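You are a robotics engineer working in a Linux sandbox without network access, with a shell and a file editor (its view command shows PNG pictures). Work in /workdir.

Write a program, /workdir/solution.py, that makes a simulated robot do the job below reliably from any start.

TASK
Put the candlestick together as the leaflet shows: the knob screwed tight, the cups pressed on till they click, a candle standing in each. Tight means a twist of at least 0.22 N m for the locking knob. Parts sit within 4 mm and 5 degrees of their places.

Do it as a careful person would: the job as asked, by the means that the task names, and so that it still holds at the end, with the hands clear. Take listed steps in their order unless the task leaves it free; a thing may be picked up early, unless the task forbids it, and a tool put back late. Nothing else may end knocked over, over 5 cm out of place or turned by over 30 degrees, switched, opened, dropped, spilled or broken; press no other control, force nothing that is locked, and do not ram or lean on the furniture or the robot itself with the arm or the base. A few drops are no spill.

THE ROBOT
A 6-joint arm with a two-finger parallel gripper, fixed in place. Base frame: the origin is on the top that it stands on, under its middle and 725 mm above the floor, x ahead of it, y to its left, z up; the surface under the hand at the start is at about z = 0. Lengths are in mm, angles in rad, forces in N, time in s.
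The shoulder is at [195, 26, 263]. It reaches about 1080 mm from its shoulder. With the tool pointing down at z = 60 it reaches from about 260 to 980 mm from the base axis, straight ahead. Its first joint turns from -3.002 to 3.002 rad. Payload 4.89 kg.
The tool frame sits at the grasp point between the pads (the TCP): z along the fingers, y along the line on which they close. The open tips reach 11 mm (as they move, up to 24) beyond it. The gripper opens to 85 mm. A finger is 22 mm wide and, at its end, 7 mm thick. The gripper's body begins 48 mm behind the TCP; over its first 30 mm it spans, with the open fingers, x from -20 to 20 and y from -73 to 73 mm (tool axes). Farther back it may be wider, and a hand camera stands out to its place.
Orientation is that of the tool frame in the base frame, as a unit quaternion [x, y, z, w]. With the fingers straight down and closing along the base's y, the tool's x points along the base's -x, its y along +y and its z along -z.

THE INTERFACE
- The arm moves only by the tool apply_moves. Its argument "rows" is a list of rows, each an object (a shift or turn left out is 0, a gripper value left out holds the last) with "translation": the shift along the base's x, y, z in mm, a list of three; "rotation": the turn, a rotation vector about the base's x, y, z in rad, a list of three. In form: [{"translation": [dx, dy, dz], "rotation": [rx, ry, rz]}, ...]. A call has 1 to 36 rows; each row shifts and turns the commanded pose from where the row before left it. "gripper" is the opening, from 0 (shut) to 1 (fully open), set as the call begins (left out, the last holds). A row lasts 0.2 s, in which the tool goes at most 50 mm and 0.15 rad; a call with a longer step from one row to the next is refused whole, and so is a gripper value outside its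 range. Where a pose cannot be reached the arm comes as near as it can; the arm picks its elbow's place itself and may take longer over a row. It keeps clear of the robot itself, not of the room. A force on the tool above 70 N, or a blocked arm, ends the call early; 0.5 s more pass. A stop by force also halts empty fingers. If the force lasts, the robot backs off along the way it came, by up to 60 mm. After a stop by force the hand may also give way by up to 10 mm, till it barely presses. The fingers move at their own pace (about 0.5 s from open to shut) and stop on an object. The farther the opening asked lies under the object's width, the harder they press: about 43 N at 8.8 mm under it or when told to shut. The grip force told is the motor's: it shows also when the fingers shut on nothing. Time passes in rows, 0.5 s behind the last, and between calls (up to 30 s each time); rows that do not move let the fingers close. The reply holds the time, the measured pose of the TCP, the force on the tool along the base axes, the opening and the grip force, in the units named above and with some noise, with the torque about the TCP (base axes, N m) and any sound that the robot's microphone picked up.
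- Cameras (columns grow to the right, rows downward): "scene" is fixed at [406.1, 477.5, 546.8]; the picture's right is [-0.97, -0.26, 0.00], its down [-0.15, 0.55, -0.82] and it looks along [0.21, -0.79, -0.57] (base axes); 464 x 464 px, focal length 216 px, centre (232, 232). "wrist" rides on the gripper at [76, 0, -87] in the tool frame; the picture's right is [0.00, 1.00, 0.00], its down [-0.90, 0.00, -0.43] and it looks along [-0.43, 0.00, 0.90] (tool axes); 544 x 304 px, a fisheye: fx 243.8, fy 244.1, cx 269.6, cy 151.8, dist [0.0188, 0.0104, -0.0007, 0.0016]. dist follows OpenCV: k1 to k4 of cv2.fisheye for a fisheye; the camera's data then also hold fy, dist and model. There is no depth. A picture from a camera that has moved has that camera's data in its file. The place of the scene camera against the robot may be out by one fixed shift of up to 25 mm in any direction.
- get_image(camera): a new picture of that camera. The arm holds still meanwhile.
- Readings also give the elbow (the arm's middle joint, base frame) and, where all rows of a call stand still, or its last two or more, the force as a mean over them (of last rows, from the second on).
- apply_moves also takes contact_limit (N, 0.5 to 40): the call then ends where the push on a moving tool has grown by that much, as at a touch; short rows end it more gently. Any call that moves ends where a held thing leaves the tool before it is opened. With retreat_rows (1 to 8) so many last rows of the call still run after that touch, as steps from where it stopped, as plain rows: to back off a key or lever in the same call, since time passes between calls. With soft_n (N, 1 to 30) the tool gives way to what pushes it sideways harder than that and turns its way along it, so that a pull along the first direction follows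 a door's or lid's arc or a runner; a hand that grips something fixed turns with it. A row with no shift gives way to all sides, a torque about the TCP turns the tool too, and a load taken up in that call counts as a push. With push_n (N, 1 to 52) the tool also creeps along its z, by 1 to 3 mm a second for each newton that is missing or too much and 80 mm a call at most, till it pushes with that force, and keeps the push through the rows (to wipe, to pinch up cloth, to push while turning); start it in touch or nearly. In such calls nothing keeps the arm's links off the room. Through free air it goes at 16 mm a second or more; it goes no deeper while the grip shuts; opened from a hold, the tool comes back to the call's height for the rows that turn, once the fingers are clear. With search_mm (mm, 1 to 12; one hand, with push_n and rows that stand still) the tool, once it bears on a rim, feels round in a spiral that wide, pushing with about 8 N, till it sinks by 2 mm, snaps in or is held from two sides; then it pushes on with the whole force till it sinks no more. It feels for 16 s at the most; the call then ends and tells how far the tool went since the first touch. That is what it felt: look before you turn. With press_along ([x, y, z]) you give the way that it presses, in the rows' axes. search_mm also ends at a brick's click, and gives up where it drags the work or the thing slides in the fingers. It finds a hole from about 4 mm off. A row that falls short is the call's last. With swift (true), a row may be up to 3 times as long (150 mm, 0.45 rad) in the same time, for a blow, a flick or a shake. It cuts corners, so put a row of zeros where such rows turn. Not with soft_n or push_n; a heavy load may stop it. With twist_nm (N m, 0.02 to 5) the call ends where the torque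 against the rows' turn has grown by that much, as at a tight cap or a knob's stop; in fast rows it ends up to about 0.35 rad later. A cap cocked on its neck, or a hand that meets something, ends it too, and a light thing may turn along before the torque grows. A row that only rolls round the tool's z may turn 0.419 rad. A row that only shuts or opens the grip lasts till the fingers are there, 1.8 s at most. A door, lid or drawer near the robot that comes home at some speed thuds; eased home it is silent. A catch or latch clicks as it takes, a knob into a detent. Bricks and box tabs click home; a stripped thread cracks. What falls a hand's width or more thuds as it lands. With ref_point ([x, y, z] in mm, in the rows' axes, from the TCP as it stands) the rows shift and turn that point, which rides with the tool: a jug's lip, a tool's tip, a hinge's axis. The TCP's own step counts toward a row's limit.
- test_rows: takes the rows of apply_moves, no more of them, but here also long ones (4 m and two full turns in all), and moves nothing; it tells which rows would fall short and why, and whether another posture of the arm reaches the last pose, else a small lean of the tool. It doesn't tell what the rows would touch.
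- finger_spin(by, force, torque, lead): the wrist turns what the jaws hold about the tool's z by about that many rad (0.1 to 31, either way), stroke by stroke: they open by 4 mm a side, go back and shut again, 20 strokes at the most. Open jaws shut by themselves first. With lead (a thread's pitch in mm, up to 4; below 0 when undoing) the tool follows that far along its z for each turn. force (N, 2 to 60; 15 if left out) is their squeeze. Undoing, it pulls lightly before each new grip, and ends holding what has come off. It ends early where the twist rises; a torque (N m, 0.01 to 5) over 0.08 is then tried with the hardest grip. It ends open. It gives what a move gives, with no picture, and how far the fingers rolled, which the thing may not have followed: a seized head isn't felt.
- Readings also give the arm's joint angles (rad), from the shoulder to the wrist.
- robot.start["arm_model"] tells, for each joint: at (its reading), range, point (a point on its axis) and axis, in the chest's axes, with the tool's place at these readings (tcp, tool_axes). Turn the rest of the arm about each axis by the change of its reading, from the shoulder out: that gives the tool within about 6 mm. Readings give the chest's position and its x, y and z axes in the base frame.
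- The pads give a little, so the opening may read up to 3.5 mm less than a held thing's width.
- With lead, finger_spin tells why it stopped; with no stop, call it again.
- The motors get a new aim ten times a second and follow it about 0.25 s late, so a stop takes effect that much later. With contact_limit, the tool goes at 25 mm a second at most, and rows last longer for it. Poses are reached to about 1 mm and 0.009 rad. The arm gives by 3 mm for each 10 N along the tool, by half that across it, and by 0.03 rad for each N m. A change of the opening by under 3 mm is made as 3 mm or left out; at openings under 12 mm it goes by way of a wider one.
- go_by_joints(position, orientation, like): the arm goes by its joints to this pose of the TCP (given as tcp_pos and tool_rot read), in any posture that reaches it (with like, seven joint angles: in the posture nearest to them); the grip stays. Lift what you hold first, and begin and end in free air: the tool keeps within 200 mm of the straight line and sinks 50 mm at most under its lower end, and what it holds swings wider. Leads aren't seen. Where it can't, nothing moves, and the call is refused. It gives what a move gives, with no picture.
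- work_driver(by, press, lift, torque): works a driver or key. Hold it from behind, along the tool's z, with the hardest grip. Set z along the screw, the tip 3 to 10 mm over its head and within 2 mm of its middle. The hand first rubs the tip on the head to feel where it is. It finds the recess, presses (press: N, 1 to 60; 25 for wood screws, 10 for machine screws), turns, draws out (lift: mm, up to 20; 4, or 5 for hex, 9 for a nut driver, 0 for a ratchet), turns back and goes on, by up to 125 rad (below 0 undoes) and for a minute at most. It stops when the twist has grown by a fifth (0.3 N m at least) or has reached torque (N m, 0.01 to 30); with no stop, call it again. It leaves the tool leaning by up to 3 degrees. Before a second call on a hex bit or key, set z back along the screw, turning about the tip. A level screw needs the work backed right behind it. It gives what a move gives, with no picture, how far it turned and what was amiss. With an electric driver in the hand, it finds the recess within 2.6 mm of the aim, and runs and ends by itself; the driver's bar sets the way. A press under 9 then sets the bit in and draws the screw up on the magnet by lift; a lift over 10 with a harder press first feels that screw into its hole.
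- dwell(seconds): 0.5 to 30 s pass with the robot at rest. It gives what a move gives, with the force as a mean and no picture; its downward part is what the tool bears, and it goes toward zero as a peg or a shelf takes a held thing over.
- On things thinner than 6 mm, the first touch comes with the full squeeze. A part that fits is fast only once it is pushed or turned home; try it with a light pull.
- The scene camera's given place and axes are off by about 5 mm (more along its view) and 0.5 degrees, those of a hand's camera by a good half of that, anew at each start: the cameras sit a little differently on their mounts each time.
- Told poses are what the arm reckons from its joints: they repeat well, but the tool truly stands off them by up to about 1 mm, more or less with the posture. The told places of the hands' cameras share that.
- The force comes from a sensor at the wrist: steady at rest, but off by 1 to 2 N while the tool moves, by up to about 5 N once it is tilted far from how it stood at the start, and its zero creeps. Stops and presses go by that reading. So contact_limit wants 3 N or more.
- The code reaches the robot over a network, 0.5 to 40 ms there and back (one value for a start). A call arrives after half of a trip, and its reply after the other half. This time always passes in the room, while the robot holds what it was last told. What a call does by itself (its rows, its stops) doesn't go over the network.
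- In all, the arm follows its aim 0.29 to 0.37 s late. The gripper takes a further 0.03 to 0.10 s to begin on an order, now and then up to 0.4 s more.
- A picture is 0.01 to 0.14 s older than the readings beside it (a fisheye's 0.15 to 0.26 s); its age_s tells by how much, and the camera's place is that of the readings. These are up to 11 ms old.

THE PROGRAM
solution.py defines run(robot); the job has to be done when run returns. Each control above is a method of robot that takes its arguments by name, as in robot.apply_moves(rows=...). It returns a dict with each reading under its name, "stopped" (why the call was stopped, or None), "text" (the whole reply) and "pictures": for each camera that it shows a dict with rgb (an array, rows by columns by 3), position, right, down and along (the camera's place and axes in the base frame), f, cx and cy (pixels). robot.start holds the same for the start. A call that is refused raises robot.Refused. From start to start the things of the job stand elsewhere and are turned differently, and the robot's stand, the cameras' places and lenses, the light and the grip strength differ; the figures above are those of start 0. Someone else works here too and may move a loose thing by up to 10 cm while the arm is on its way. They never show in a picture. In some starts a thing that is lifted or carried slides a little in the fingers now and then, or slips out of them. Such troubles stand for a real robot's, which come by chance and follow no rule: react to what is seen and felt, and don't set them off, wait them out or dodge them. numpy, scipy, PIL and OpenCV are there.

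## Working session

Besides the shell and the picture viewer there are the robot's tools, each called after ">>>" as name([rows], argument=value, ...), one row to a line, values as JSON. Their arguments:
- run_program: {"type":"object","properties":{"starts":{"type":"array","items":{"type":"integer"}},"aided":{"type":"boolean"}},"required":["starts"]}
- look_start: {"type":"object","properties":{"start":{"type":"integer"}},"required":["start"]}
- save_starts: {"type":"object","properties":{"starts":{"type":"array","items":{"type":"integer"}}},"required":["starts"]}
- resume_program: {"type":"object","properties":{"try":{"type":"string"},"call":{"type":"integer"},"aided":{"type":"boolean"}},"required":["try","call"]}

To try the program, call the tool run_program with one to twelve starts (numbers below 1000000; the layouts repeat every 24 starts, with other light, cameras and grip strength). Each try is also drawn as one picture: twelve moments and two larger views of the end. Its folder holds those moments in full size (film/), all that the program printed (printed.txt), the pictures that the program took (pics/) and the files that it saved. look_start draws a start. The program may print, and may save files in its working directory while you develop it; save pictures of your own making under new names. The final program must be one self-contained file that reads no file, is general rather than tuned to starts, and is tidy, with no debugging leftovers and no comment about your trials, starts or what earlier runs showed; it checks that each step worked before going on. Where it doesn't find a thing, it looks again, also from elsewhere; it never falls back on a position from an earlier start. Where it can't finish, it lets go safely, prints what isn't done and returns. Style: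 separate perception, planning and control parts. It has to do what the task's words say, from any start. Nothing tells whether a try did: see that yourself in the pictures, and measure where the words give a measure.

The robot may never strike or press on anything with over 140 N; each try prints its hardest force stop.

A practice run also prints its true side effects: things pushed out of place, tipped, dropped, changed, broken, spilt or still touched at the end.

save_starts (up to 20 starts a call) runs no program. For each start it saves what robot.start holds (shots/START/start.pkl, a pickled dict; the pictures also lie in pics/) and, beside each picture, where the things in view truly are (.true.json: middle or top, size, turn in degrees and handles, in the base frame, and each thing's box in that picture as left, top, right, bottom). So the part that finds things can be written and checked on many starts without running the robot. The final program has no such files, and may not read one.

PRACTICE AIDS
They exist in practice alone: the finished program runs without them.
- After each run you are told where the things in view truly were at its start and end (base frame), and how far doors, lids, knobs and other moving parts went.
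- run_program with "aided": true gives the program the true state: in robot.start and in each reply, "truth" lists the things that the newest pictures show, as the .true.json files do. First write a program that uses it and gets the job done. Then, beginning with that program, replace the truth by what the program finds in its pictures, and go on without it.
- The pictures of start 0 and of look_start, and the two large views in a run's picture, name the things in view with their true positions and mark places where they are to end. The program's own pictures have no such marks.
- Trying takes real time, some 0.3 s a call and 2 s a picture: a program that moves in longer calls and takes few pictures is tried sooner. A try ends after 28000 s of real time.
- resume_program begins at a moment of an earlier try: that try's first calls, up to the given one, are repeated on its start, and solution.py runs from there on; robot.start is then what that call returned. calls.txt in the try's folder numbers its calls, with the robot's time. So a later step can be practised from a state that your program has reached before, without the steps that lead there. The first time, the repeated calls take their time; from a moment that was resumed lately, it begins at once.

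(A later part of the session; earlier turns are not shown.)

View /workdir/view/a.png

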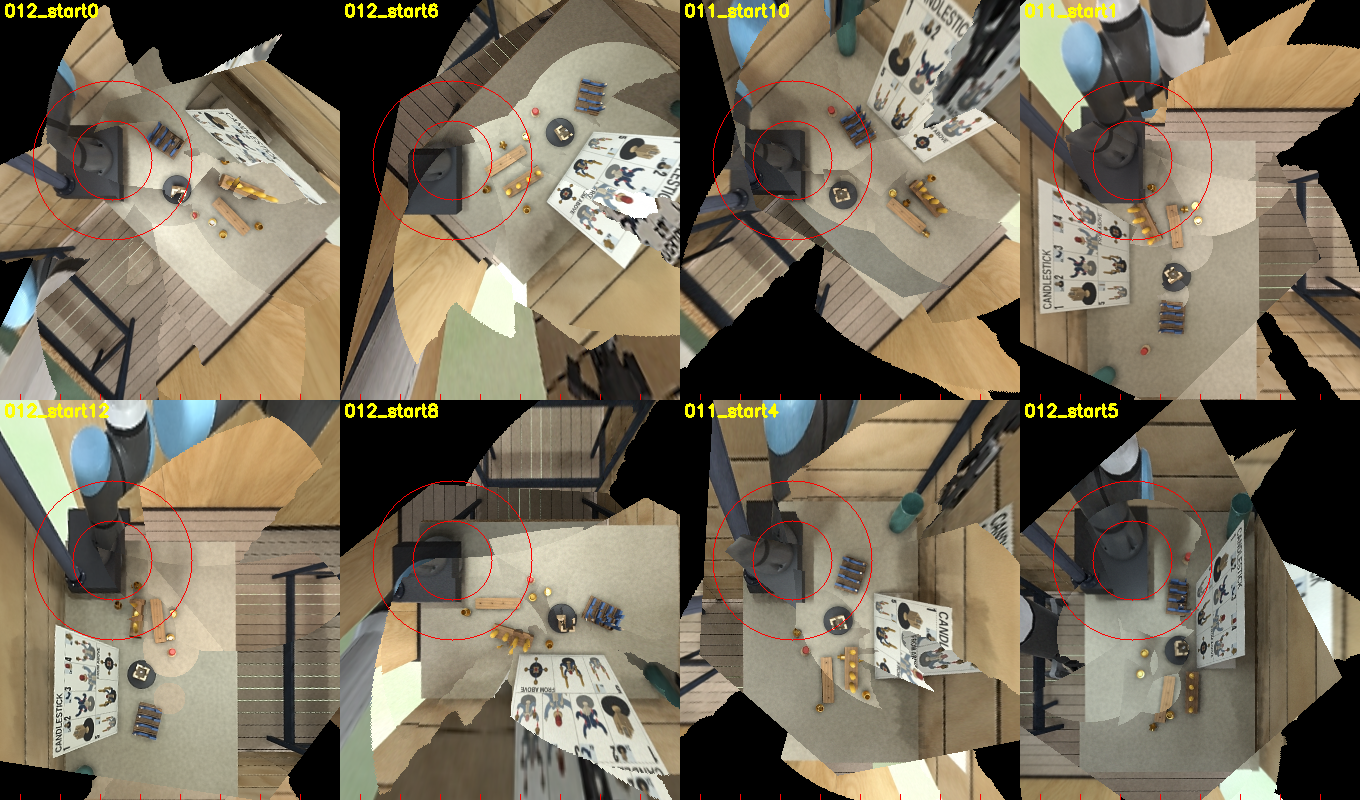

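```bash
cd /workdir; ls; wc -l src/*.py; cat dev/mk.sh dev/nt.sh; cat src/a_geometry.py src/b_shapes.py src/c_world.py
```

```text
dev
pics
runs
shots
solution.py
src
start0
view
   99 src/a_geometry.py
  246 src/b_shapes.py
  124 src/c_world.py
  253 src/d_camera.py
  105 src/e_chart.py
  139 src/f_recognise.py
   57 src/g_kin.py
  230 src/h_plan.py
  130 src/i_hand.py
  181 src/j_scout.py
  279 src/k_job.py
 1843 total
#!/bin/bash
cd /workdir; cat src/[a-z]_*.py dev/harness.py "$@" > solution.py
#!/bin/bash
# notes of a run, with the number of the call before each
D=$(ls -d /workdir/runs/${1}* | tail -1)
awk '/^\[/{n=$1} /^   #/{sub(/^   # /,""); print n, $0}' $D/log.txt | cut -c1-${2:-170}
"""Assemble the candlestick: four arms into the foot, the knob, four cups, four candles.

Lengths are in mm and angles in rad.  A pose is a 4 x 4 matrix in the base frame.
"""
import re
from dataclasses import dataclass
from functools import lru_cache
from itertools import product

import cv2
import numpy as np
from scipy.ndimage import maximum_filter
from scipy.spatial.transform import Rotation

# ======================================================================================
# Geometry
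# ======================================================================================

EX, EY, UP = np.eye(3)
deg = np.radians


def frame(rotation=None, position=(0, 0, 0)):
    pose = np.eye(4)
    if rotation is not None:
        pose[:3, :3] = rotation
    pose[:3, 3] = position
    return pose


def turn(vector):
    return Rotation.from_rotvec(vector).as_matrix()


def turn_vector(rotation):
    return Rotation.from_matrix(rotation).as_rotvec()


def upright(x, y, z=0.0, yaw=0.0):
    return frame(turn(yaw * UP), (x, y, z))


def shifted(pose, shift):
    return frame(pose[:3, :3], pose[:3, 3] + shift)


def turned(pose, vector, about=None):
    """The pose turned by a rotation vector about a point (its own origin by default)."""
    about = pose[:3, 3] if about is None else about
    rotation = turn(vector)
    return frame(rotation @ pose[:3, :3], about + rotation @ (pose[:3, 3] - about))


def inverse(pose):
    return frame(pose[:3, :3].T, -pose[:3, :3].T @ pose[:3, 3])


def carry(pose, points):
    return np.asarray(points, float) @ pose[:3, :3].T + pose[:3, 3]


def unit(vectors):
    return vectors / (np.linalg.norm(vectors, axis=-1, keepdims=True) + 1e-12)


def norm(vector):
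    return float(np.linalg.norm(vector))


def wrap(angle):
    return (angle + np.pi) % (2 * np.pi) - np.pi


def bearing(vector):
    return float(np.arctan2(vector[1], vector[0]))


def level(yaw):
    return np.array([np.cos(yaw), np.sin(yaw), 0.0])


def angle_between(a, b):
    return float(np.arccos(np.clip(unit(a) @ unit(b), -1, 1)))


def tilt_of(pose):
    return angle_between(pose[:3, 2], UP)


def straightened(pose, about=None):
    """The pose turned the shortest way so that its z points up."""
    return turned(pose, unit(np.cross(pose[:3, 2], UP)) * tilt_of(pose), about)


def pointing_down(heading, lean=0.0):
    """Tool rotation with the camera facing the heading; a lean swings the tips that way too."""
    return turn(heading * UP) @ turn(-lean * EY) @ np.diag([-1.0, 1.0, -1.0])


# ======================================================================================
# Shapes of the kit, of what stands round it, and of the hand
# ======================================================================================
# A shape tells how far points are from it.  The kit's shapes also give sample points on the
# edges that an eye may see, as rows of (point, tangent, outward direction of an outline).
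# A "solid" is a pair of a shape and its pose.

FOOT_TOP, STUD_TOP = 101.0, 115.0
ARM_TOP, PEG_RADIUS = 102.0, 109.7      # an arm's frame is that of the foot it hangs in
CUP_FLOOR, CUP_RIM = 15.2, 35.1


def edge_rows(points, tangents, outward):
    points = np.atleast_2d(points)
    return np.hstack([points, np.broadcast_to(tangents, points.shape),
                      np.broadcast_to(outward, points.shape)])


def line_edge(start, end, outward=(0, 0, 0), spacing=3.0, margin=1.8):
    start, end = np.array(start, float), np.array(end, float)
    length = norm(end - start)
    count = max(1, round((length - 2 * margin) / spacing) + 1)
    along = np.linspace(margin, length - margin, count) if count > 1 else np.array([length / 2])
    tangent = (end - start) / length
    return edge_rows(start + along[:, None] * tangent, tangent, outward)


def turned_rows(rows, pose):
    """Edge samples given in a frame, expressed in the frame that holds this pose."""
    return np.c_[carry(pose, rows[:, :3]), (rows[:, 3:].reshape(-1, 3) @ pose[:3, :3].T).reshape(-1, 6)]


def box_distance(offsets):
    """Signed distance from a box, from how far a point is beyond each pair of its faces."""
    return np.linalg.norm(np.maximum(offsets, 0), axis=-1) + np.minimum(offsets.max(-1), 0)


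class Outline:
    """A closed plane outline, counter-clockwise, with a table of signed distances."""

    def __init__(self, corners):
        self.corners = np.array(corners, float)
        sides = unit(np.roll(self.corners, -1, axis=0) - self.corners)
        self.normals = np.c_[sides[:, 1], -sides[:, 0]]
        self.sharp = (self.normals * np.roll(self.normals, 1, axis=0)).sum(1) < np.cos(deg(38))
        self.cell = max(0.25, np.ptp(self.corners, axis=0).max() / 600)
        self.low, self.high = self.corners.min(0) - 40, self.corners.max(0) + 40
        inner = np.zeros(np.ceil((self.high - self.low) / self.cell).astype(int)[::-1] + 2, np.uint8)
        cv2.fillPoly(inner, [np.round((self.corners - self.low) / self.cell).astype(np.int32)], 1)
        outside, inside = (cv2.distanceTransform(a, cv2.DIST_L2, 5) for a in (1 - inner, inner))
        self.table = (outside - inside + inner) * self.cell

    def distance(self, u, v):
        a, b = np.clip(u, self.low[0], self.high[0]), np.clip(v, self.low[1], self.high[1])
        rows, columns = ((c - low) / self.cell + 0.5 for c, low in ((b, self.low[1]), (a, self.low[0])))
        return self.table[rows.astype(int), columns.astype(int)] + np.hypot(u - a, v - b)


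class Shape:
    """corners span the shape; it looks the same again after a turn about z by period (0: any turn)."""

    def __init__(self, corners, colour=None, period=2 * np.pi):
        self.corners, self.colour, self.period = np.array(corners, float), colour, period
        self.middle = (self.corners.min(0) + self.corners.max(0)) / 2
        self.reach = float(np.linalg.norm(self.corners - self.middle, axis=1).max()) + 1

    def holds(self, points):
        return self.distance(points) < -0.3

    def underside(self, pose):
        return float(carry(pose, self.corners)[:, 2].min())

    @lru_cache(maxsize=None)
    def filling(self, spacing):
        """Points on a grid that fill the shape."""
        axes = [np.linspace(low, high, int((high - low) / spacing) + 2)
                for low, high in zip(self.corners.min(0), self.corners.max(0))]
        points = np.stack(np.meshgrid(*[(a[1:] + a[:-1]) / 2 for a in axes]), axis=-1).reshape(-1, 3)
        return points[self.distance(points) < spacing / 4]


class Slab(Shape):
    """An outline in the x-z plane, with a thickness along y."""

    def __init__(self, corners, thickness, colour=None, period=2 * np.pi):
        self.outline, self.half = Outline(corners), thickness / 2
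        super().__init__([(x, y, z) for x, z in corners for y in (-self.half, self.half)], colour, period)

    def distance(self, points):
        across = np.abs(points[..., 1]) - self.half
        return box_distance(np.stack([self.outline.distance(points[..., 0], points[..., 2]), across], axis=-1))

    @lru_cache(maxsize=None)
    def _creases(self):
        """Edge samples with the normals of the two faces that meet there, and if sharply."""
        corners, normals = (np.insert(a, 1, 0, axis=1) for a in (self.outline.corners, self.outline.normals))
        side, creases = self.half * EY, []
        for k, (corner, following) in enumerate(zip(corners, np.roll(corners, -1, axis=0))):
            creases += [(line_edge(corner + s * side, following + s * side, spacing=3.5), normals[k], s * EY, True)
                        for s in (1, -1)]
            creases.append((line_edge(corner - side, corner + side, spacing=1.0, margin=2.0),
                            normals[k - 1], normals[k], self.outline.sharp[k]))
        counts = [len(crease[0]) for crease in creases]
        rows, *faces = zip(*creases)
        return np.vstack(rows), *(np.repeat(values, counts, axis=0) for values in faces)

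    def edges(self, eye):
        rows, first, second, sharp = self._creases()
        facing = np.array([(normals * unit(eye - rows[:, :3])).sum(1) for normals in (first, second)])
        rim = (facing.max(0) > 0.1) & (facing.min(0) <= 0)
        return np.c_[rows[:, :6], (first + second) * rim[:, None]][rim | sharp & (facing.min(0) > 0)]


class Lathe(Shape):
    """A body of revolution about z, from its (radius, z) profile; faint corners show only as outlines."""

    def __init__(self, profile, colour=None, faint=(), spacing=3.0):
        self.profile, self.faint, self.spacing = np.array(profile, float), faint, spacing
        self.outline = Outline(profile + [(-r, z) for r, z in profile[-2:0:-1]])
        super().__init__([r * level(k * np.pi / 6) + z * UP for r, z in profile[1:-1] for k in range(12)], colour, 0.0)

    def distance(self, points):
        return self.outline.distance(np.hypot(points[..., 0], points[..., 1]), points[..., 2])

    def edges(self, eye):
        return np.vstack([part(k, eye) for k in range(1, len(self.profile) - 1) for part in (self._ring, self._flanks)])

    def _ring(self, k, eye):
        radius, z = self.profile[k]
        angles = np.linspace(0, 2 * np.pi, max(12, int(2 * np.pi * radius / self.spacing)), False)
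        radial = np.c_[np.cos(angles), np.sin(angles), 0 * angles]
        points = radius * radial + z * UP
        normals = [n[0] * radial + n[1] * UP for n in self.outline.normals[k - 1:k + 1]]
        facing = np.array([(n * unit(eye - points)).sum(1) for n in normals])
        rim = (facing.max(0) > 0) & (facing.min(0) <= 0)
        crease = (facing.min(0) > 0) & self.outline.sharp[k] & (k not in self.faint)
        tangents = np.c_[-radial[:, 1], radial[:, 0], 0 * angles]
        return edge_rows(points, tangents, (normals[0] + normals[1]) * rim[:, None])[rim | crease]

    def _flanks(self, k, eye):
        (r0, z0), (r1, z1) = self.profile[k:k + 2]
        rows = [np.zeros((0, 9))]
        if z1 - z0 > 2.4:
            cosine = (r0 + (r1 - r0) / (z1 - z0) * (eye[2] - z0)) / (norm(eye[:2]) + 1e-9)
            for side in (1, -1) if abs(cosine) < 0.9 else ():
                radial = level(bearing(eye) + side * np.arccos(cosine))
                rows.append(line_edge(r0 * radial + z0 * UP, r1 * radial + z1 * UP, radial))
        return np.vstack(rows)


class Union(Shape):
    """Several solids taken as one shape."""

    def __init__(self, solids, colour=None):
        self.solids = solids
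        super().__init__(np.vstack([carry(pose, shape.corners) for shape, pose in solids]), colour)

    def distance(self, points):
        return np.min([shape.distance(carry(inverse(pose), points)) for shape, pose in self.solids], axis=0)

    def edges(self, eye):
        return np.vstack([turned_rows(shape.edges(carry(inverse(pose), eye)), pose) for shape, pose in self.solids])


class FootShape(Shape):
    """A round plate, a neck, and a square box with a slot in each wall round the stud."""

    OUTER, INNER, SLOT, SILL, FLOOR = 28.0, 20.0, 5.5, 80.0, 50.0
    plate = Lathe([(0, 0), (72, 0), (72, 10.4), (0, 10.4)], 'black', faint=(1, 2), spacing=7.0)
    core = Lathe([(0, 10), (23, 10), (14, 25), (14, 56), (4, 56), (4, STUD_TOP), (0, STUD_TOP)])

    def __init__(self):
        a, b, g = self.OUTER, self.INNER, self.SLOT
        corners = [(a, g), (a, a), (g, a), (g, b), (b, b), (b, g)]
        quarter = np.vstack([line_edge((*p, FOOT_TOP), (*q, FOOT_TOP), spacing=2.5)
                             for p, q in zip(corners, corners[1:] + corners[:1])])
        self.top = np.vstack([turned_rows(quarter, upright(0, 0, 0, k * np.pi / 2)) for k in range(4)])
        super().__init__(np.vstack([self.plate.corners, self.core.corners]), 'black', np.pi / 2)

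    def distance(self, points):
        x, y, z = np.abs(points[..., 0]), np.abs(points[..., 1]), points[..., 2]
        box = box_distance(np.stack([x - self.OUTER, y - self.OUTER, np.maximum(self.FLOOR - z, z - FOOT_TOP)], -1))
        hollow = np.maximum(np.minimum(self.INNER - np.maximum(x, y), z - self.FLOOR - 6),
                            np.minimum(self.SLOT - np.minimum(x, y), z - self.SILL))
        return np.min([np.maximum(box, hollow), self.plate.distance(points), self.core.distance(points)], axis=0)

    def edges(self, eye):
        return np.vstack([self.top, self.plate.edges(eye)])


class HandShape(Shape):
    """What the fingers and their links hide from the hand's camera, a little oversize."""

    def __init__(self, width):
        self.half, self.tip = width / 2, tip_reach(width)
        super().__init__(list(product((-21, 21), (-self.half - 62, self.half + 62), (-75, self.tip + 2))))

    def holds(self, points):
        x, y, back = np.abs(points[..., 0]), np.abs(points[..., 1]), self.tip - points[..., 2]
        pads = (x < 12.5) & (y > self.half - 1.2) & (y < self.half + 10 + 0.25 * back) & (back > -1.5) & (back < 45)
        inner = np.interp(back, [36, 52, 85], [self.half - 1.2, self.half - 8, 0])
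        outer = np.interp(back, [36, 52, 100], [self.half + 30, self.half + 42, 75])
        return pads | (x < 21) & (y > inner) & (y < outer) & (back > 36) & (back < 100)

    def distance(self, points):
        return np.where(self.holds(points), -1.0, 10.0)


def tip_reach(width):
    """How far the finger tips lie beyond the TCP at this opening."""
    return 24.0 - 13.0 * (max(width, 0.0) / 85.0) ** 2.2


@lru_cache(maxsize=None)
def hand_shape(width):
    return HandShape(width)


def block(length, width, height, colour=None):
    return Slab([(-length / 2, 0), (length / 2, 0), (length / 2, height), (-length / 2, height)], width, colour, np.pi)


def post(radius, height, colour=None):
    return Lathe([(0, 0), (radius, 0), (radius, height), (0, height)], colour)


FOOT = FootShape()
ARM = Union([(Slab([(10.5, 58), (19.5, 58), (19.5, 80), (28.5, 80), (28.5, 58), (85, 58), (98, 61), (108, 68),
                    (115, 78), (119, 90), (120, 96), (120, 102), (100, 102), (97.3, 91.5), (95, 85.5), (90.5, 81.3),
                    (84, 79.5), (58, 79.5), (52, 81), (47.5, 84.7), (44.3, 92), (41.5, 102), (10.5, 102)], 10.0),
              np.eye(4)),
             (Lathe([(0, 101), (4, 101), (4, 112.3), (3, 114), (0, 114)], faint=(1, 2, 3), spacing=1.6),
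              upright(110, 0))], 'blue')
KNOB = Lathe([(0, 0), (23, 0), (23, 3.9), (11.6, 3.9), (11.6, 17), (16.2, 17), (16.2, 33), (10.8, 39.1), (0, 39.1)],
             'red', faint=(3, 4))
CUP = Lathe([(0, 0), (7.3, 0), (7.3, 12), (20, 14.8), (20, 15.3), (13, 15.2), (13, 33), (13.55, CUP_RIM),
             (11.5, CUP_RIM), (11, 32), (11, CUP_FLOOR), (0, CUP_FLOOR)], 'yellow', faint=(2, 4, 5, 9, 10))
CANDLE = Lathe([(0, 0), (10.1, 0), (10.1, 81), (9.4, 86), (7.6, 91), (4.6, 94.6), (1.5, 96), (0, 96)], 'yellow')

ARM_RACK, CANDLE_RACK, CUP_RACK = block(120, 165, 22, 'rack'), block(200, 60, 28, 'wood'), block(220, 54, 14, 'wood')
MUG = post(55, 110, 'teal')
LEAFLET = Slab([(-98, 0), (100, 0), (100, 265), (52, 265)], 420)       # the sheet faces -x
WALL = Slab([(170, 0), (400, 0), (400, 1200), (170, 1200)], 900)        # in the leaflet's frame
STAND = [(block(300, 444, 33), upright(0, 0, 68)), (post(80, 330), upright(60, 0)), (post(45, 900), upright(-95, -165))]


# ======================================================================================
# The kit, and what is believed about the table
# ======================================================================================

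PAD_HALF = 11.0


@dataclass(eq=False)
class Grip:
    pose: np.ndarray      # the tool in the part's frame
    width: float
    cost: float
    family: tuple         # shared by grips that differ only by a turn about a round part's axis


def grips(x, height, width, depths, pitches, spins=None, cost=0.0, centred=False):
    """Grips round an upright line through x, with the pads above a height or centred on it.

    The tips pass the line by one of the depths, of which the first is the best.
    """
    found = []
    for (rank, depth), pitch in product(enumerate(depths), pitches):
        rise = 0.0 if centred else depth * np.cos(deg(pitch)) + PAD_HALF * abs(np.sin(deg(pitch)))
        for spin in range(0, 360, 15) if spins is None else spins:
            rotation = pointing_down(deg(spin), deg(pitch))
            pose = frame(rotation, (x, 0, height + rise) + (depth - tip_reach(width)) * rotation[:, 2])
            found.append(Grip(pose, width, cost + 8 * rank ** 2 + 0.4 * abs(pitch) + 6 * bool(pitch),
                              (x, depth, pitch, spins and spin, width)))
    return found


@dataclass(eq=False)
class Kind:
    name: str
    shape: Shape
    grips: list
    rests: tuple          # the tilts in which it can lie on the table
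    holder: Shape         # the rack that it comes in ...
    raised: float         # ... and the height of its underside there
    carrier: 'Kind'       # what it is mounted on; None for the foot
    seats: list           # its places, each in the frame of its carrier
    entry: float          # how far above its seat it first meets the carrier
    slack: float          # how far above its seat it may stop when it has entered
    hover: float          # how far above its seat both can be seen well
    most_lean: float      # how far the hand may lean in mounting it


PITCHES = range(-80, 81, 10)
ARMS = Kind('arm', ARM,
            [grip for x, spin in product((45, 55, 66), (0, 180))
             for grip in grips(x, 70.5, 10.0, (20,), range(-40, 41, 10), (spin,), 0.6 * (x - 45) + spin / 15)]
            + grips(28, 81.5, 35.0, (5, 2, 0), range(-55, 56, 5), (90, 270)),
            (deg(90), deg(-90)), ARM_RACK, 12.0, None, [upright(0, 0, 0, k * np.pi / 2) for k in range(4)],
            entry=44, slack=4.5, hover=66, most_lean=deg(32))
KNOBS = Kind('knob', KNOB, grips(0, 13.5, 32.3, (11, 6, 2), PITCHES),
             (deg(103), deg(180)), None, 0.0, None, [upright(0, 0, ARM_TOP)],
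             entry=14, slack=10.5, hover=45, most_lean=deg(6))
CUPS = Kind('cup', CUP, grips(0, 17.4, 26.9, (10, 5, 2), PITCHES)
            + grips(0, 15.0, 39.0, (9,), [side * pitch for side in (1, -1) for pitch in range(60, 131, 10)], cost=60, centred=True),
            (deg(50), deg(107), deg(180)), CUP_RACK, 14.0, ARMS, [upright(PEG_RADIUS, 0, ARM_TOP + 1)] * 4,
            entry=12, slack=7.5, hover=52, most_lean=deg(23))
CANDLES = Kind('candle', CANDLE, grips(0, 42.5, 19.8, (20, 8, 0), PITCHES),
               (deg(90),), CANDLE_RACK, 6.0, CUPS, [upright(0, 0, CUP_FLOOR)] * 4,
               entry=21, slack=4.5, hover=55, most_lean=deg(62))
KINDS = ARMS, KNOBS, CUPS, CANDLES      # in the leaflet's order


def resting(shape, place, yaw=0.0, tilt=0.0, height=0.0, spin=0.0):
    """The pose of a shape that is rolled by tilt, has its middle over a place and its underside at a height."""
    rotation = turn(yaw * UP) @ turn(tilt * EX) @ turn(spin * UP)
    middle = rotation @ shape.middle
    return frame(rotation, (place[0] - middle[0], place[1] - middle[1], height - shape.underside(frame(rotation))))


@dataclass(eq=False)
class Part:
    kind: Kind
    pose: np.ndarray
    sure: bool = True     # False while only its rough place is known

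    @property
    def solid(self):
        return self.kind.shape, self.pose

    @property
    def middle(self):
        return carry(self.pose, self.kind.shape.middle)


class World:
    """Where the fixtures, the foot, the loose parts and the mounted parts are believed to be."""

    def __init__(self):
        self.fixtures = {}      # shape: pose
        self.holders = {}       # shape: pose
        self.foot = None
        self.loose = []
        self.mounted = {}       # (kind, index): pose in the foot's frame
        self.chart = None       # the last view of the whole table

    def placed(self, kind, index):
        """The solid of a mounted part, or of the foot."""
        return (FOOT, self.foot) if kind is None else (kind.shape, self.foot @ self.mounted[kind, index])

    def seat(self, kind, index):
        return straightened(self.placed(kind.carrier, index)[1] @ kind.seats[index])

    def free_seats(self, kind):
        return [index for index in range(len(kind.seats)) if (kind, index) not in self.mounted]

    def surroundings(self):
        return STAND + list(self.fixtures.items())

    def candlestick(self, left_out=()):
        """The solids of the foot and of what is mounted, but for a (kind, index) place."""
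        places = [] if self.foot is None else [(None, 0), *self.mounted]
        return [self.placed(*place) for place in places if place != left_out]

    def solids(self, left_out=None):
        """All that is known, but for one loose part."""
        return (self.surroundings() + list(self.holders.items()) + self.candlestick()
                + [part.solid for part in self.loose if part is not left_out])
```

```bash
cd /workdir; cat src/g_kin.py src/h_plan.py
```

```text
# ======================================================================================
# Planning: the arm's reach and its ways through the air
# ======================================================================================

SHOULDER = np.array([60.0, 0.0, 263.0])
UPPER_ARM, FOREARM, WRIST_LINK, TOOL_LENGTH = 425.0, 392.0, 100.0, 242.0
WRIST_SIDE, WRIST_WIDTH = 134.0, 127.0      # tool and forearm lie in two planes beside the first axis
ROLL_LIMIT = 3.0
TOOL_DOWN = np.diag([-1.0, 1.0, -1.0])


class Posture:
    """How the arm stands for each of the given tool poses."""

    def __init__(self, poses):
        axis = poses[..., :3, 2]
        self.wrist = poses[..., :3, 3] - TOOL_LENGTH * axis
        self.swing = self.swing_for(self.wrist)
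        ahead = np.stack([np.cos(self.swing), np.sin(self.swing), 0 * self.swing], axis=-1)
        left = np.cross(UP, ahead)
        link = unit(np.cross(axis, left))
        self.pitch = np.arctan2(-link[..., 2], (link * ahead).sum(-1))
        self.bank = np.arcsin(np.clip((axis * left).sum(-1), -1, 1))
        self.roll = np.arctan2((poses[..., :3, 1] * link).sum(-1), -(poses[..., :3, 0] * link).sum(-1))
        middle = self.wrist - WRIST_LINK * link
        self.housings = np.stack([self.wrist, middle, middle - WRIST_WIDTH * left], axis=-2)
        self.span = np.hypot(((middle - SHOULDER) * ahead).sum(-1), middle[..., 2] - SHOULDER[2])
        self.radius = np.linalg.norm((self.wrist - SHOULDER)[..., :2], axis=-1)
        self.reachable = ((self.span < UPPER_ARM + FOREARM - 6) & (self.span > 135) & (self.radius > WRIST_SIDE + 40)
                          & (np.abs(self.roll) < ROLL_LIMIT) & (np.abs(self.bank) < 1.15))

    @staticmethod
    def swing_for(wrist):
        offset = wrist - SHOULDER
        radius = np.maximum(np.hypot(offset[..., 0], offset[..., 1]), WRIST_SIDE)
        return np.arctan2(offset[..., 1], offset[..., 0]) - np.arcsin(WRIST_SIDE / radius)


def glide(start, goal, step=48.0):
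    """Tool poses, a row apart, on a line that bends round the robot and turns the wrist evenly."""
    ends = Posture(np.array([start, goal]))
    share = np.linspace(0, 1, 200)[:, None]
    wrist = (1 - share) * ends.wrist[0] + share * ends.wrist[1]
    outward = (wrist - SHOULDER) * [1, 1, 0]
    lack = min(*ends.radius, 340.0) - np.linalg.norm(outward, axis=1, keepdims=True)
    wrist += unit(outward) * np.maximum(lack, 0)
    angles = np.c_[ends.pitch, ends.bank, -ends.roll]
    rotations = (Rotation.from_rotvec(Posture.swing_for(wrist)[:, None] * UP)
                 * Rotation.from_euler('YXZ', (1 - share) * angles[0] + share * angles[1]))
    axes = rotations.as_matrix() @ TOOL_DOWN
    places = wrist + TOOL_LENGTH * axes[:, :, 2]
    effort = np.r_[0, np.cumsum(np.maximum(np.linalg.norm(np.diff(places, axis=0), axis=1) / step,
                                           (rotations[1:] * rotations[:-1].inv()).magnitude() / 0.14))]
    marks = np.linspace(0, effort[-1], int(effort[-1] * 1.06) + 2)[1:-1]
    return [frame(axes[k], places[k]) for k in np.searchsorted(effort, marks)] + [goal]


# ======================================================================================
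# Planning: room for the hand, routes, viewpoints, grips and placings
# ======================================================================================

SPARE = 18.0          # how much wider than a part the fingers open
STANDOFF = 70.0       # how far behind a grip the hand stops to look
HEADROOM = 105.0      # nothing that stands loose on the table is higher


@lru_cache(maxsize=None)
def hand_balls(width):
    """Balls (x, y, z, radius) in the tool's frame that fill the hand; the far ones are oversize."""
    half, tip = width / 2, tip_reach(width)
    finger = [(x * PAD_HALF, half + y, tip, 0.0) for x in (-1, 1) for y in (0, 7)]
    for back in (4, 10, 17, 24, 31):
        radius = 3.3 + 0.1 * back
        finger += [(x * (PAD_HALF - radius), half + radius, tip - back, radius) for x in (-1, 0, 1)]
    finger += [(0, half + 14, tip - 52, 19), (0, 0.6 * half + 32, tip - 75, 23), (0, 50, -80, 26), (0, 18, -68, 24)]
    body = [(0, 0, -112, 48), (0, 0, -155, 48), (0, 0, -200, 52), (76, 0, -90, 28), (60, 0, -118, 32), (-50, 0, -100, 33)]
    return np.vstack([finger, np.array(finger) * [1, -1, 1, 1], body])


def part_balls(shape, pose):
    points = carry(pose, shape.filling(7))
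    return np.c_[points, np.full(len(points), 3.5)]


def clearance(poses, balls, solids, floor=0.0):
    """For each tool pose: the least gap, up to 40, from the balls and the wrist to the solids and a floor."""
    poses = np.asarray(poses).reshape(-1, 4, 4)
    centres = np.einsum('nij,bj->nbi', poses[:, :3, :3], balls[:, :3]) + poses[:, None, :3, 3]
    centres = np.concatenate([centres, Posture(poses).housings], axis=1)
    radii = np.broadcast_to(np.r_[balls[:, 3], [68.0] * 3], centres.shape[:2])
    gaps = np.minimum(centres[..., 2] - radii - floor, 40.0)
    for shape, pose in solids:
        near = np.linalg.norm(centres - carry(pose, shape.middle), axis=-1) < shape.reach + radii + 40
        gaps[near] = np.minimum(gaps[near], shape.distance(carry(inverse(pose), centres[near])) - radii[near])
    return gaps.min(axis=1)


def backed(poses, back, lift=0.0):
    """Tool poses drawn back along their own axis and lifted."""
    poses = np.array(poses)
    poses[..., :3, 3] += lift * UP - back * poses[..., :3, 2]
    return poses


def line(start, goal, step=12.0):
    shift, vector = goal[:3, 3] - start[:3, 3], turn_vector(goal[:3, :3] @ start[:3, :3].T)
    count = int(max(norm(shift), 150 * norm(vector)) / step) + 2
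    return [shifted(turned(start, share * vector), share * shift) for share in np.linspace(0, 1, count)]


def within_reach(pose):
    """The pose, moved towards the middle of the arm's range as far as need be."""
    outward = unit((pose[:3, 3] - SHOULDER) * [1, 1, 0]) * np.sign(500 - norm((pose[:3, 3] - SHOULDER)[:2]))
    options = np.array([shifted(pose, distance * outward) for distance in range(0, 400, 10)])
    return options[Posture(options).reachable.argmax()]


def plan_route(start, goal, balls, solids):
    """Tool poses that lead to the goal: up, across above everything, and down; None if there is no way."""
    def room(poses, floor=0.0):
        return clearance(poses, balls, solids, floor).min()

    least = min(3.0, room([start, goal]) - 0.5)
    direct = line(start, goal)
    if len(direct) < 7 and room(direct) > least:
        return [goal]
    options = []
    for height in (135, 170, 210, 250, 300, 360):
        lifts = [max(0.0, height - (carry(pose, balls[:, :3])[:, 2] - balls[:, 3]).min()) for pose in (start, goal)]
        first, last = (within_reach(shifted(pose, lift * UP)) if lift else pose for pose, lift in zip((start, goal), lifts))
        across = glide(first, last)
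        if room(line(start, first) + line(last, goal)) > least and Posture(np.array(across[:-1] + [last])).reachable.all():
            options.append((room([first] + across, HEADROOM), [first] * bool(lifts[0]) + across + [goal] * bool(lifts[1])))
            if options[-1][0] > 25:
                break
    gap, route = max(options, key=lambda option: option[0], default=(0, None))
    return route if gap > 8 else None


def viewpoint(target, heading, lean, distance):
    """The tool pose that has the target in the middle of the picture."""
    camera = frame(pointing_down(heading, lean)) @ CAMERA_MOUNT
    return frame(pointing_down(heading, lean), target - distance * camera[:3, 2] - camera[:3, 3])


def plan_viewpoints(target, heading, lean, distance, balls, solids, floor):
    """Free viewpoints with a clear sight of the target, those nearest to the wished one first."""
    changes = sorted(product(np.arange(-3, 3.1, 0.4) + 0.2, (0, -0.25, 0.25, -0.5, 0.5), (0, 40, 90, 160)),
                     key=lambda change: abs(change[0]) + 2.5 * abs(change[1]) + change[2] / 100)
    poses = np.array([viewpoint(target, heading + a, lean + b, distance + c) for a, b, c in changes])
    poses = poses[Posture(poses).reachable]
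    poses = poses[(clearance(poses, balls, solids) > 26) & (clearance(poses, balls, [], floor) > 10)]
    blocking = [(shape, pose) for shape, pose in solids if shape.distance(carry(inverse(pose), target[None]))[0] > 12]
    eyes = (poses @ CAMERA_MOUNT)[:, None, :3, 3]
    rays = eyes + np.linspace(0, 0.92, 30)[:, None] * (target - eyes)
    blocked = np.any([shape.distance(carry(inverse(pose), rays)).min(axis=1) < 2 for shape, pose in blocking], axis=0)
    return list(poses[~blocked]) + list(poses[blocked])


def strain(poses, here):
    """A cost for nearing the arm's limits and for rolling the wrist far from where it is."""
    posture = Posture(poses)
    return (2 * np.abs(posture.roll - Posture(here).roll) + 12 * ramp(np.abs(posture.roll), 2.6, ROLL_LIMIT)
            + 12 * ramp(posture.span, 770, 811) + 12 * ramp(posture.radius, 260, 175))


def crowding(gaps):
    return np.where(gaps < 0.8, np.inf, 25 * ramp(gaps, 2.2, 0.8) + 10 * ramp(gaps, 12, 0))


@dataclass
class Placing:
    cost: float
    tool: np.ndarray      # the tool as it lets go
    index: int = None     # the seat, or None on the table


def rank_placings(world, targets, extra, held, width, hover, here, indices):
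    """Placings that bring the held part to the target poses, best first."""
    poses = np.array(targets) @ inverse(held)
    usable = np.flatnonzero(Posture(poses).reachable & Posture(backed(poses, 0, hover)).reachable
                            & Posture(backed(poses, STANDOFF)).reachable & (poses[:, 2, 2] < -0.3))
    poses, solids = poses[usable], world.solids()
    gaps = np.min([clearance(backed(poses, back, lift), hand_balls(round(opening)), solids)
                   for opening, back, lift in ((width, 0, 0), (width, 0, hover / 2), (width + SPARE, 0, 0),
                                               (width + SPARE, STANDOFF / 2, 0), (width + SPARE, STANDOFF, 0))], axis=0)
    costs = np.asarray(extra)[usable] + crowding(gaps) + strain(poses, here)
    return [Placing(costs[k], poses[k], indices[usable[k]]) for k in np.argsort(costs) if np.isfinite(costs[k])]


def plan_mounts(world, kind, held, width, here):
    """Ways to bring a part, held at this pose in the tool's frame, to a free seat."""
    if angle_between(held[:3, 2], -UP) > kind.most_lean:
        return []
    spins = [0.0] if kind.shape.period else np.arange(0, 6.28, deg(15))
    indices, targets = zip(*[(index, world.seat(kind, index) @ upright(0, 0, 0, spin))
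                             for index in world.free_seats(kind) for spin in spins])
    tools = np.array(targets) @ inverse(held)
    extra = np.zeros(len(targets))
    if kind is CUPS:      # the camera should see the arm from its side
        askew = [wrap(bearing(-tool[:3, 0]) - bearing(world.seat(kind, k)[:3, 0])) for k, tool in zip(indices, tools)]
        extra = 14 * np.abs(np.abs(askew) - deg(60))
    if kind is KNOBS:     # the wrist should have room for a first turn
        extra = 30 * ramp(Posture(tools).roll, -0.5, 0.5)
    return rank_placings(world, targets, extra, held, width, kind.hover, here, indices)


def free_places(world, count=6):
    """Places among the things on the table where it is bare and in easy reach."""
    chart = world.chart
    bare = cv2.blur(chart.layer('table', 0), (15, 15))[::6, ::6]
    places = np.stack([chart.X[::6, ::6], chart.Y[::6, ::6], np.full(bare.shape, 8.0)], axis=-1)[bare > 0.3]
    gaps = np.min([shape.distance(carry(inverse(pose), places)) for shape, pose in world.solids()], axis=0)
    from_foot, from_shoulder = (np.linalg.norm((places - point)[:, :2], axis=1) for point in (world.foot[:3, 3], SHOULDER))
    merits = (np.minimum(gaps, 130) + 100 * bare[bare > 0.3] - 2 * np.maximum(220 - from_foot, 0)
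              - 0.5 * np.maximum(from_foot - 300, 0) - 0.5 * np.maximum(np.abs(from_shoulder - 540) - 100, 0))
    chosen = []
    for k in np.argsort(-merits):
        if len(chosen) < count and gaps[k] > 60 and all(norm(places[k] - other) > 70 for other in chosen):
            chosen.append(places[k])
    return chosen


def plan_put_downs(world, kind, held, width, here, places, former_tilt):
    """Ways to stand a held part on the table or to lay it there, if possible with less tilt than it had."""
    jaws = bearing(held[1, :3])
    tilts = {0.0: 0.0} | {tilt: 50 + 20 * tilt + 150 * (tilt > former_tilt - deg(20))
                          for tilt in kind.rests if not kind.shape.period}
    options = [(3 * rank + tilts[tilt], resting(kind.shape, place, yaw, tilt, spin=side - jaws))
               for (rank, place), tilt, yaw in product(enumerate(places), tilts, np.arange(0, 6.28, deg(30)))
               for side in ((0, np.pi) if tilt else (0,))]
    if not options:
        return []
    extra, targets = zip(*options)
    return rank_placings(world, targets, extra, held, width, 50.0, here, [None] * len(targets))


@dataclass
class Pick:
    cost: float
    grip: Grip
    tool: np.ndarray      # the tool as it grips
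    lift: float           # how far the part has to rise before it is free


def plan_picks(world, part, here):
    """Ways to grip a loose part from which it can be mounted, or else put down better; best first."""
    kind, solids = part.kind, world.solids(part)
    lift = 32.0 if kind.shape.underside(part.pose) > 3 else 8.0
    picks = []
    for width in {grip.width for grip in kind.grips}:
        choice = [grip for grip in kind.grips if grip.width == width]
        poses = part.pose @ np.array([grip.pose for grip in choice])
        usable = np.flatnonzero((poses[:, 2, 2] < -0.45) & (np.abs(poses[:, 2, 1]) < 0.5) & Posture(poses).reachable
                                & Posture(backed(poses, STANDOFF)).reachable & Posture(backed(poses, 40, lift)).reachable)
        poses = poses[usable]
        gaps = np.min([clearance(backed(poses, back, up), hand_balls(round(opening)), solids)
                       for opening, back, up in ((width, 0, 0), (width, 0, lift), (width, 40, lift), (width + SPARE, 0, 0),
                                                 (width + SPARE, 20, 0), (width + SPARE, STANDOFF, 0))], axis=0)
        costs = crowding(gaps) + strain(poses, here) + 40 * np.abs(poses[:, 2, 1])
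        picks += [Pick(cost + choice[k].cost, choice[k], pose, lift)
                  for k, pose, cost in zip(usable, poses, costs) if np.isfinite(cost)]
    places, onward, best = None, {}, np.inf
    for pick in sorted(picks, key=lambda pick: pick.cost):
        grip = pick.grip
        if grip.family not in onward and pick.cost < best + 30:
            held = inverse(grip.pose)
            placings, detour = plan_mounts(world, kind, held, grip.width, pick.tool), 0.0
            if not placings:
                places = places or free_places(world)
                placings = plan_put_downs(world, kind, held, grip.width, pick.tool, places, tilt_of(part.pose))
                detour = 60.0
            onward[grip.family] = detour + placings[0].cost if placings else np.inf
        pick.cost += onward.get(grip.family, np.inf)
        best = min(best, pick.cost)
    return sorted((pick for pick in picks if np.isfinite(pick.cost)), key=lambda pick: pick.cost)


def aligned(tool, held, target, round_part):
    """The tool pose nearest to this one that puts the held part at the target."""
    if not round_part:
        return target @ inverse(held)
    part = tool @ held
    part = turned(part, unit(np.cross(part[:3, 2], target[:3, 2])) * angle_between(part[:3, 2], target[:3, 2]))
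    return frame(part[:3, :3], target[:3, 3]) @ inverse(held)
```

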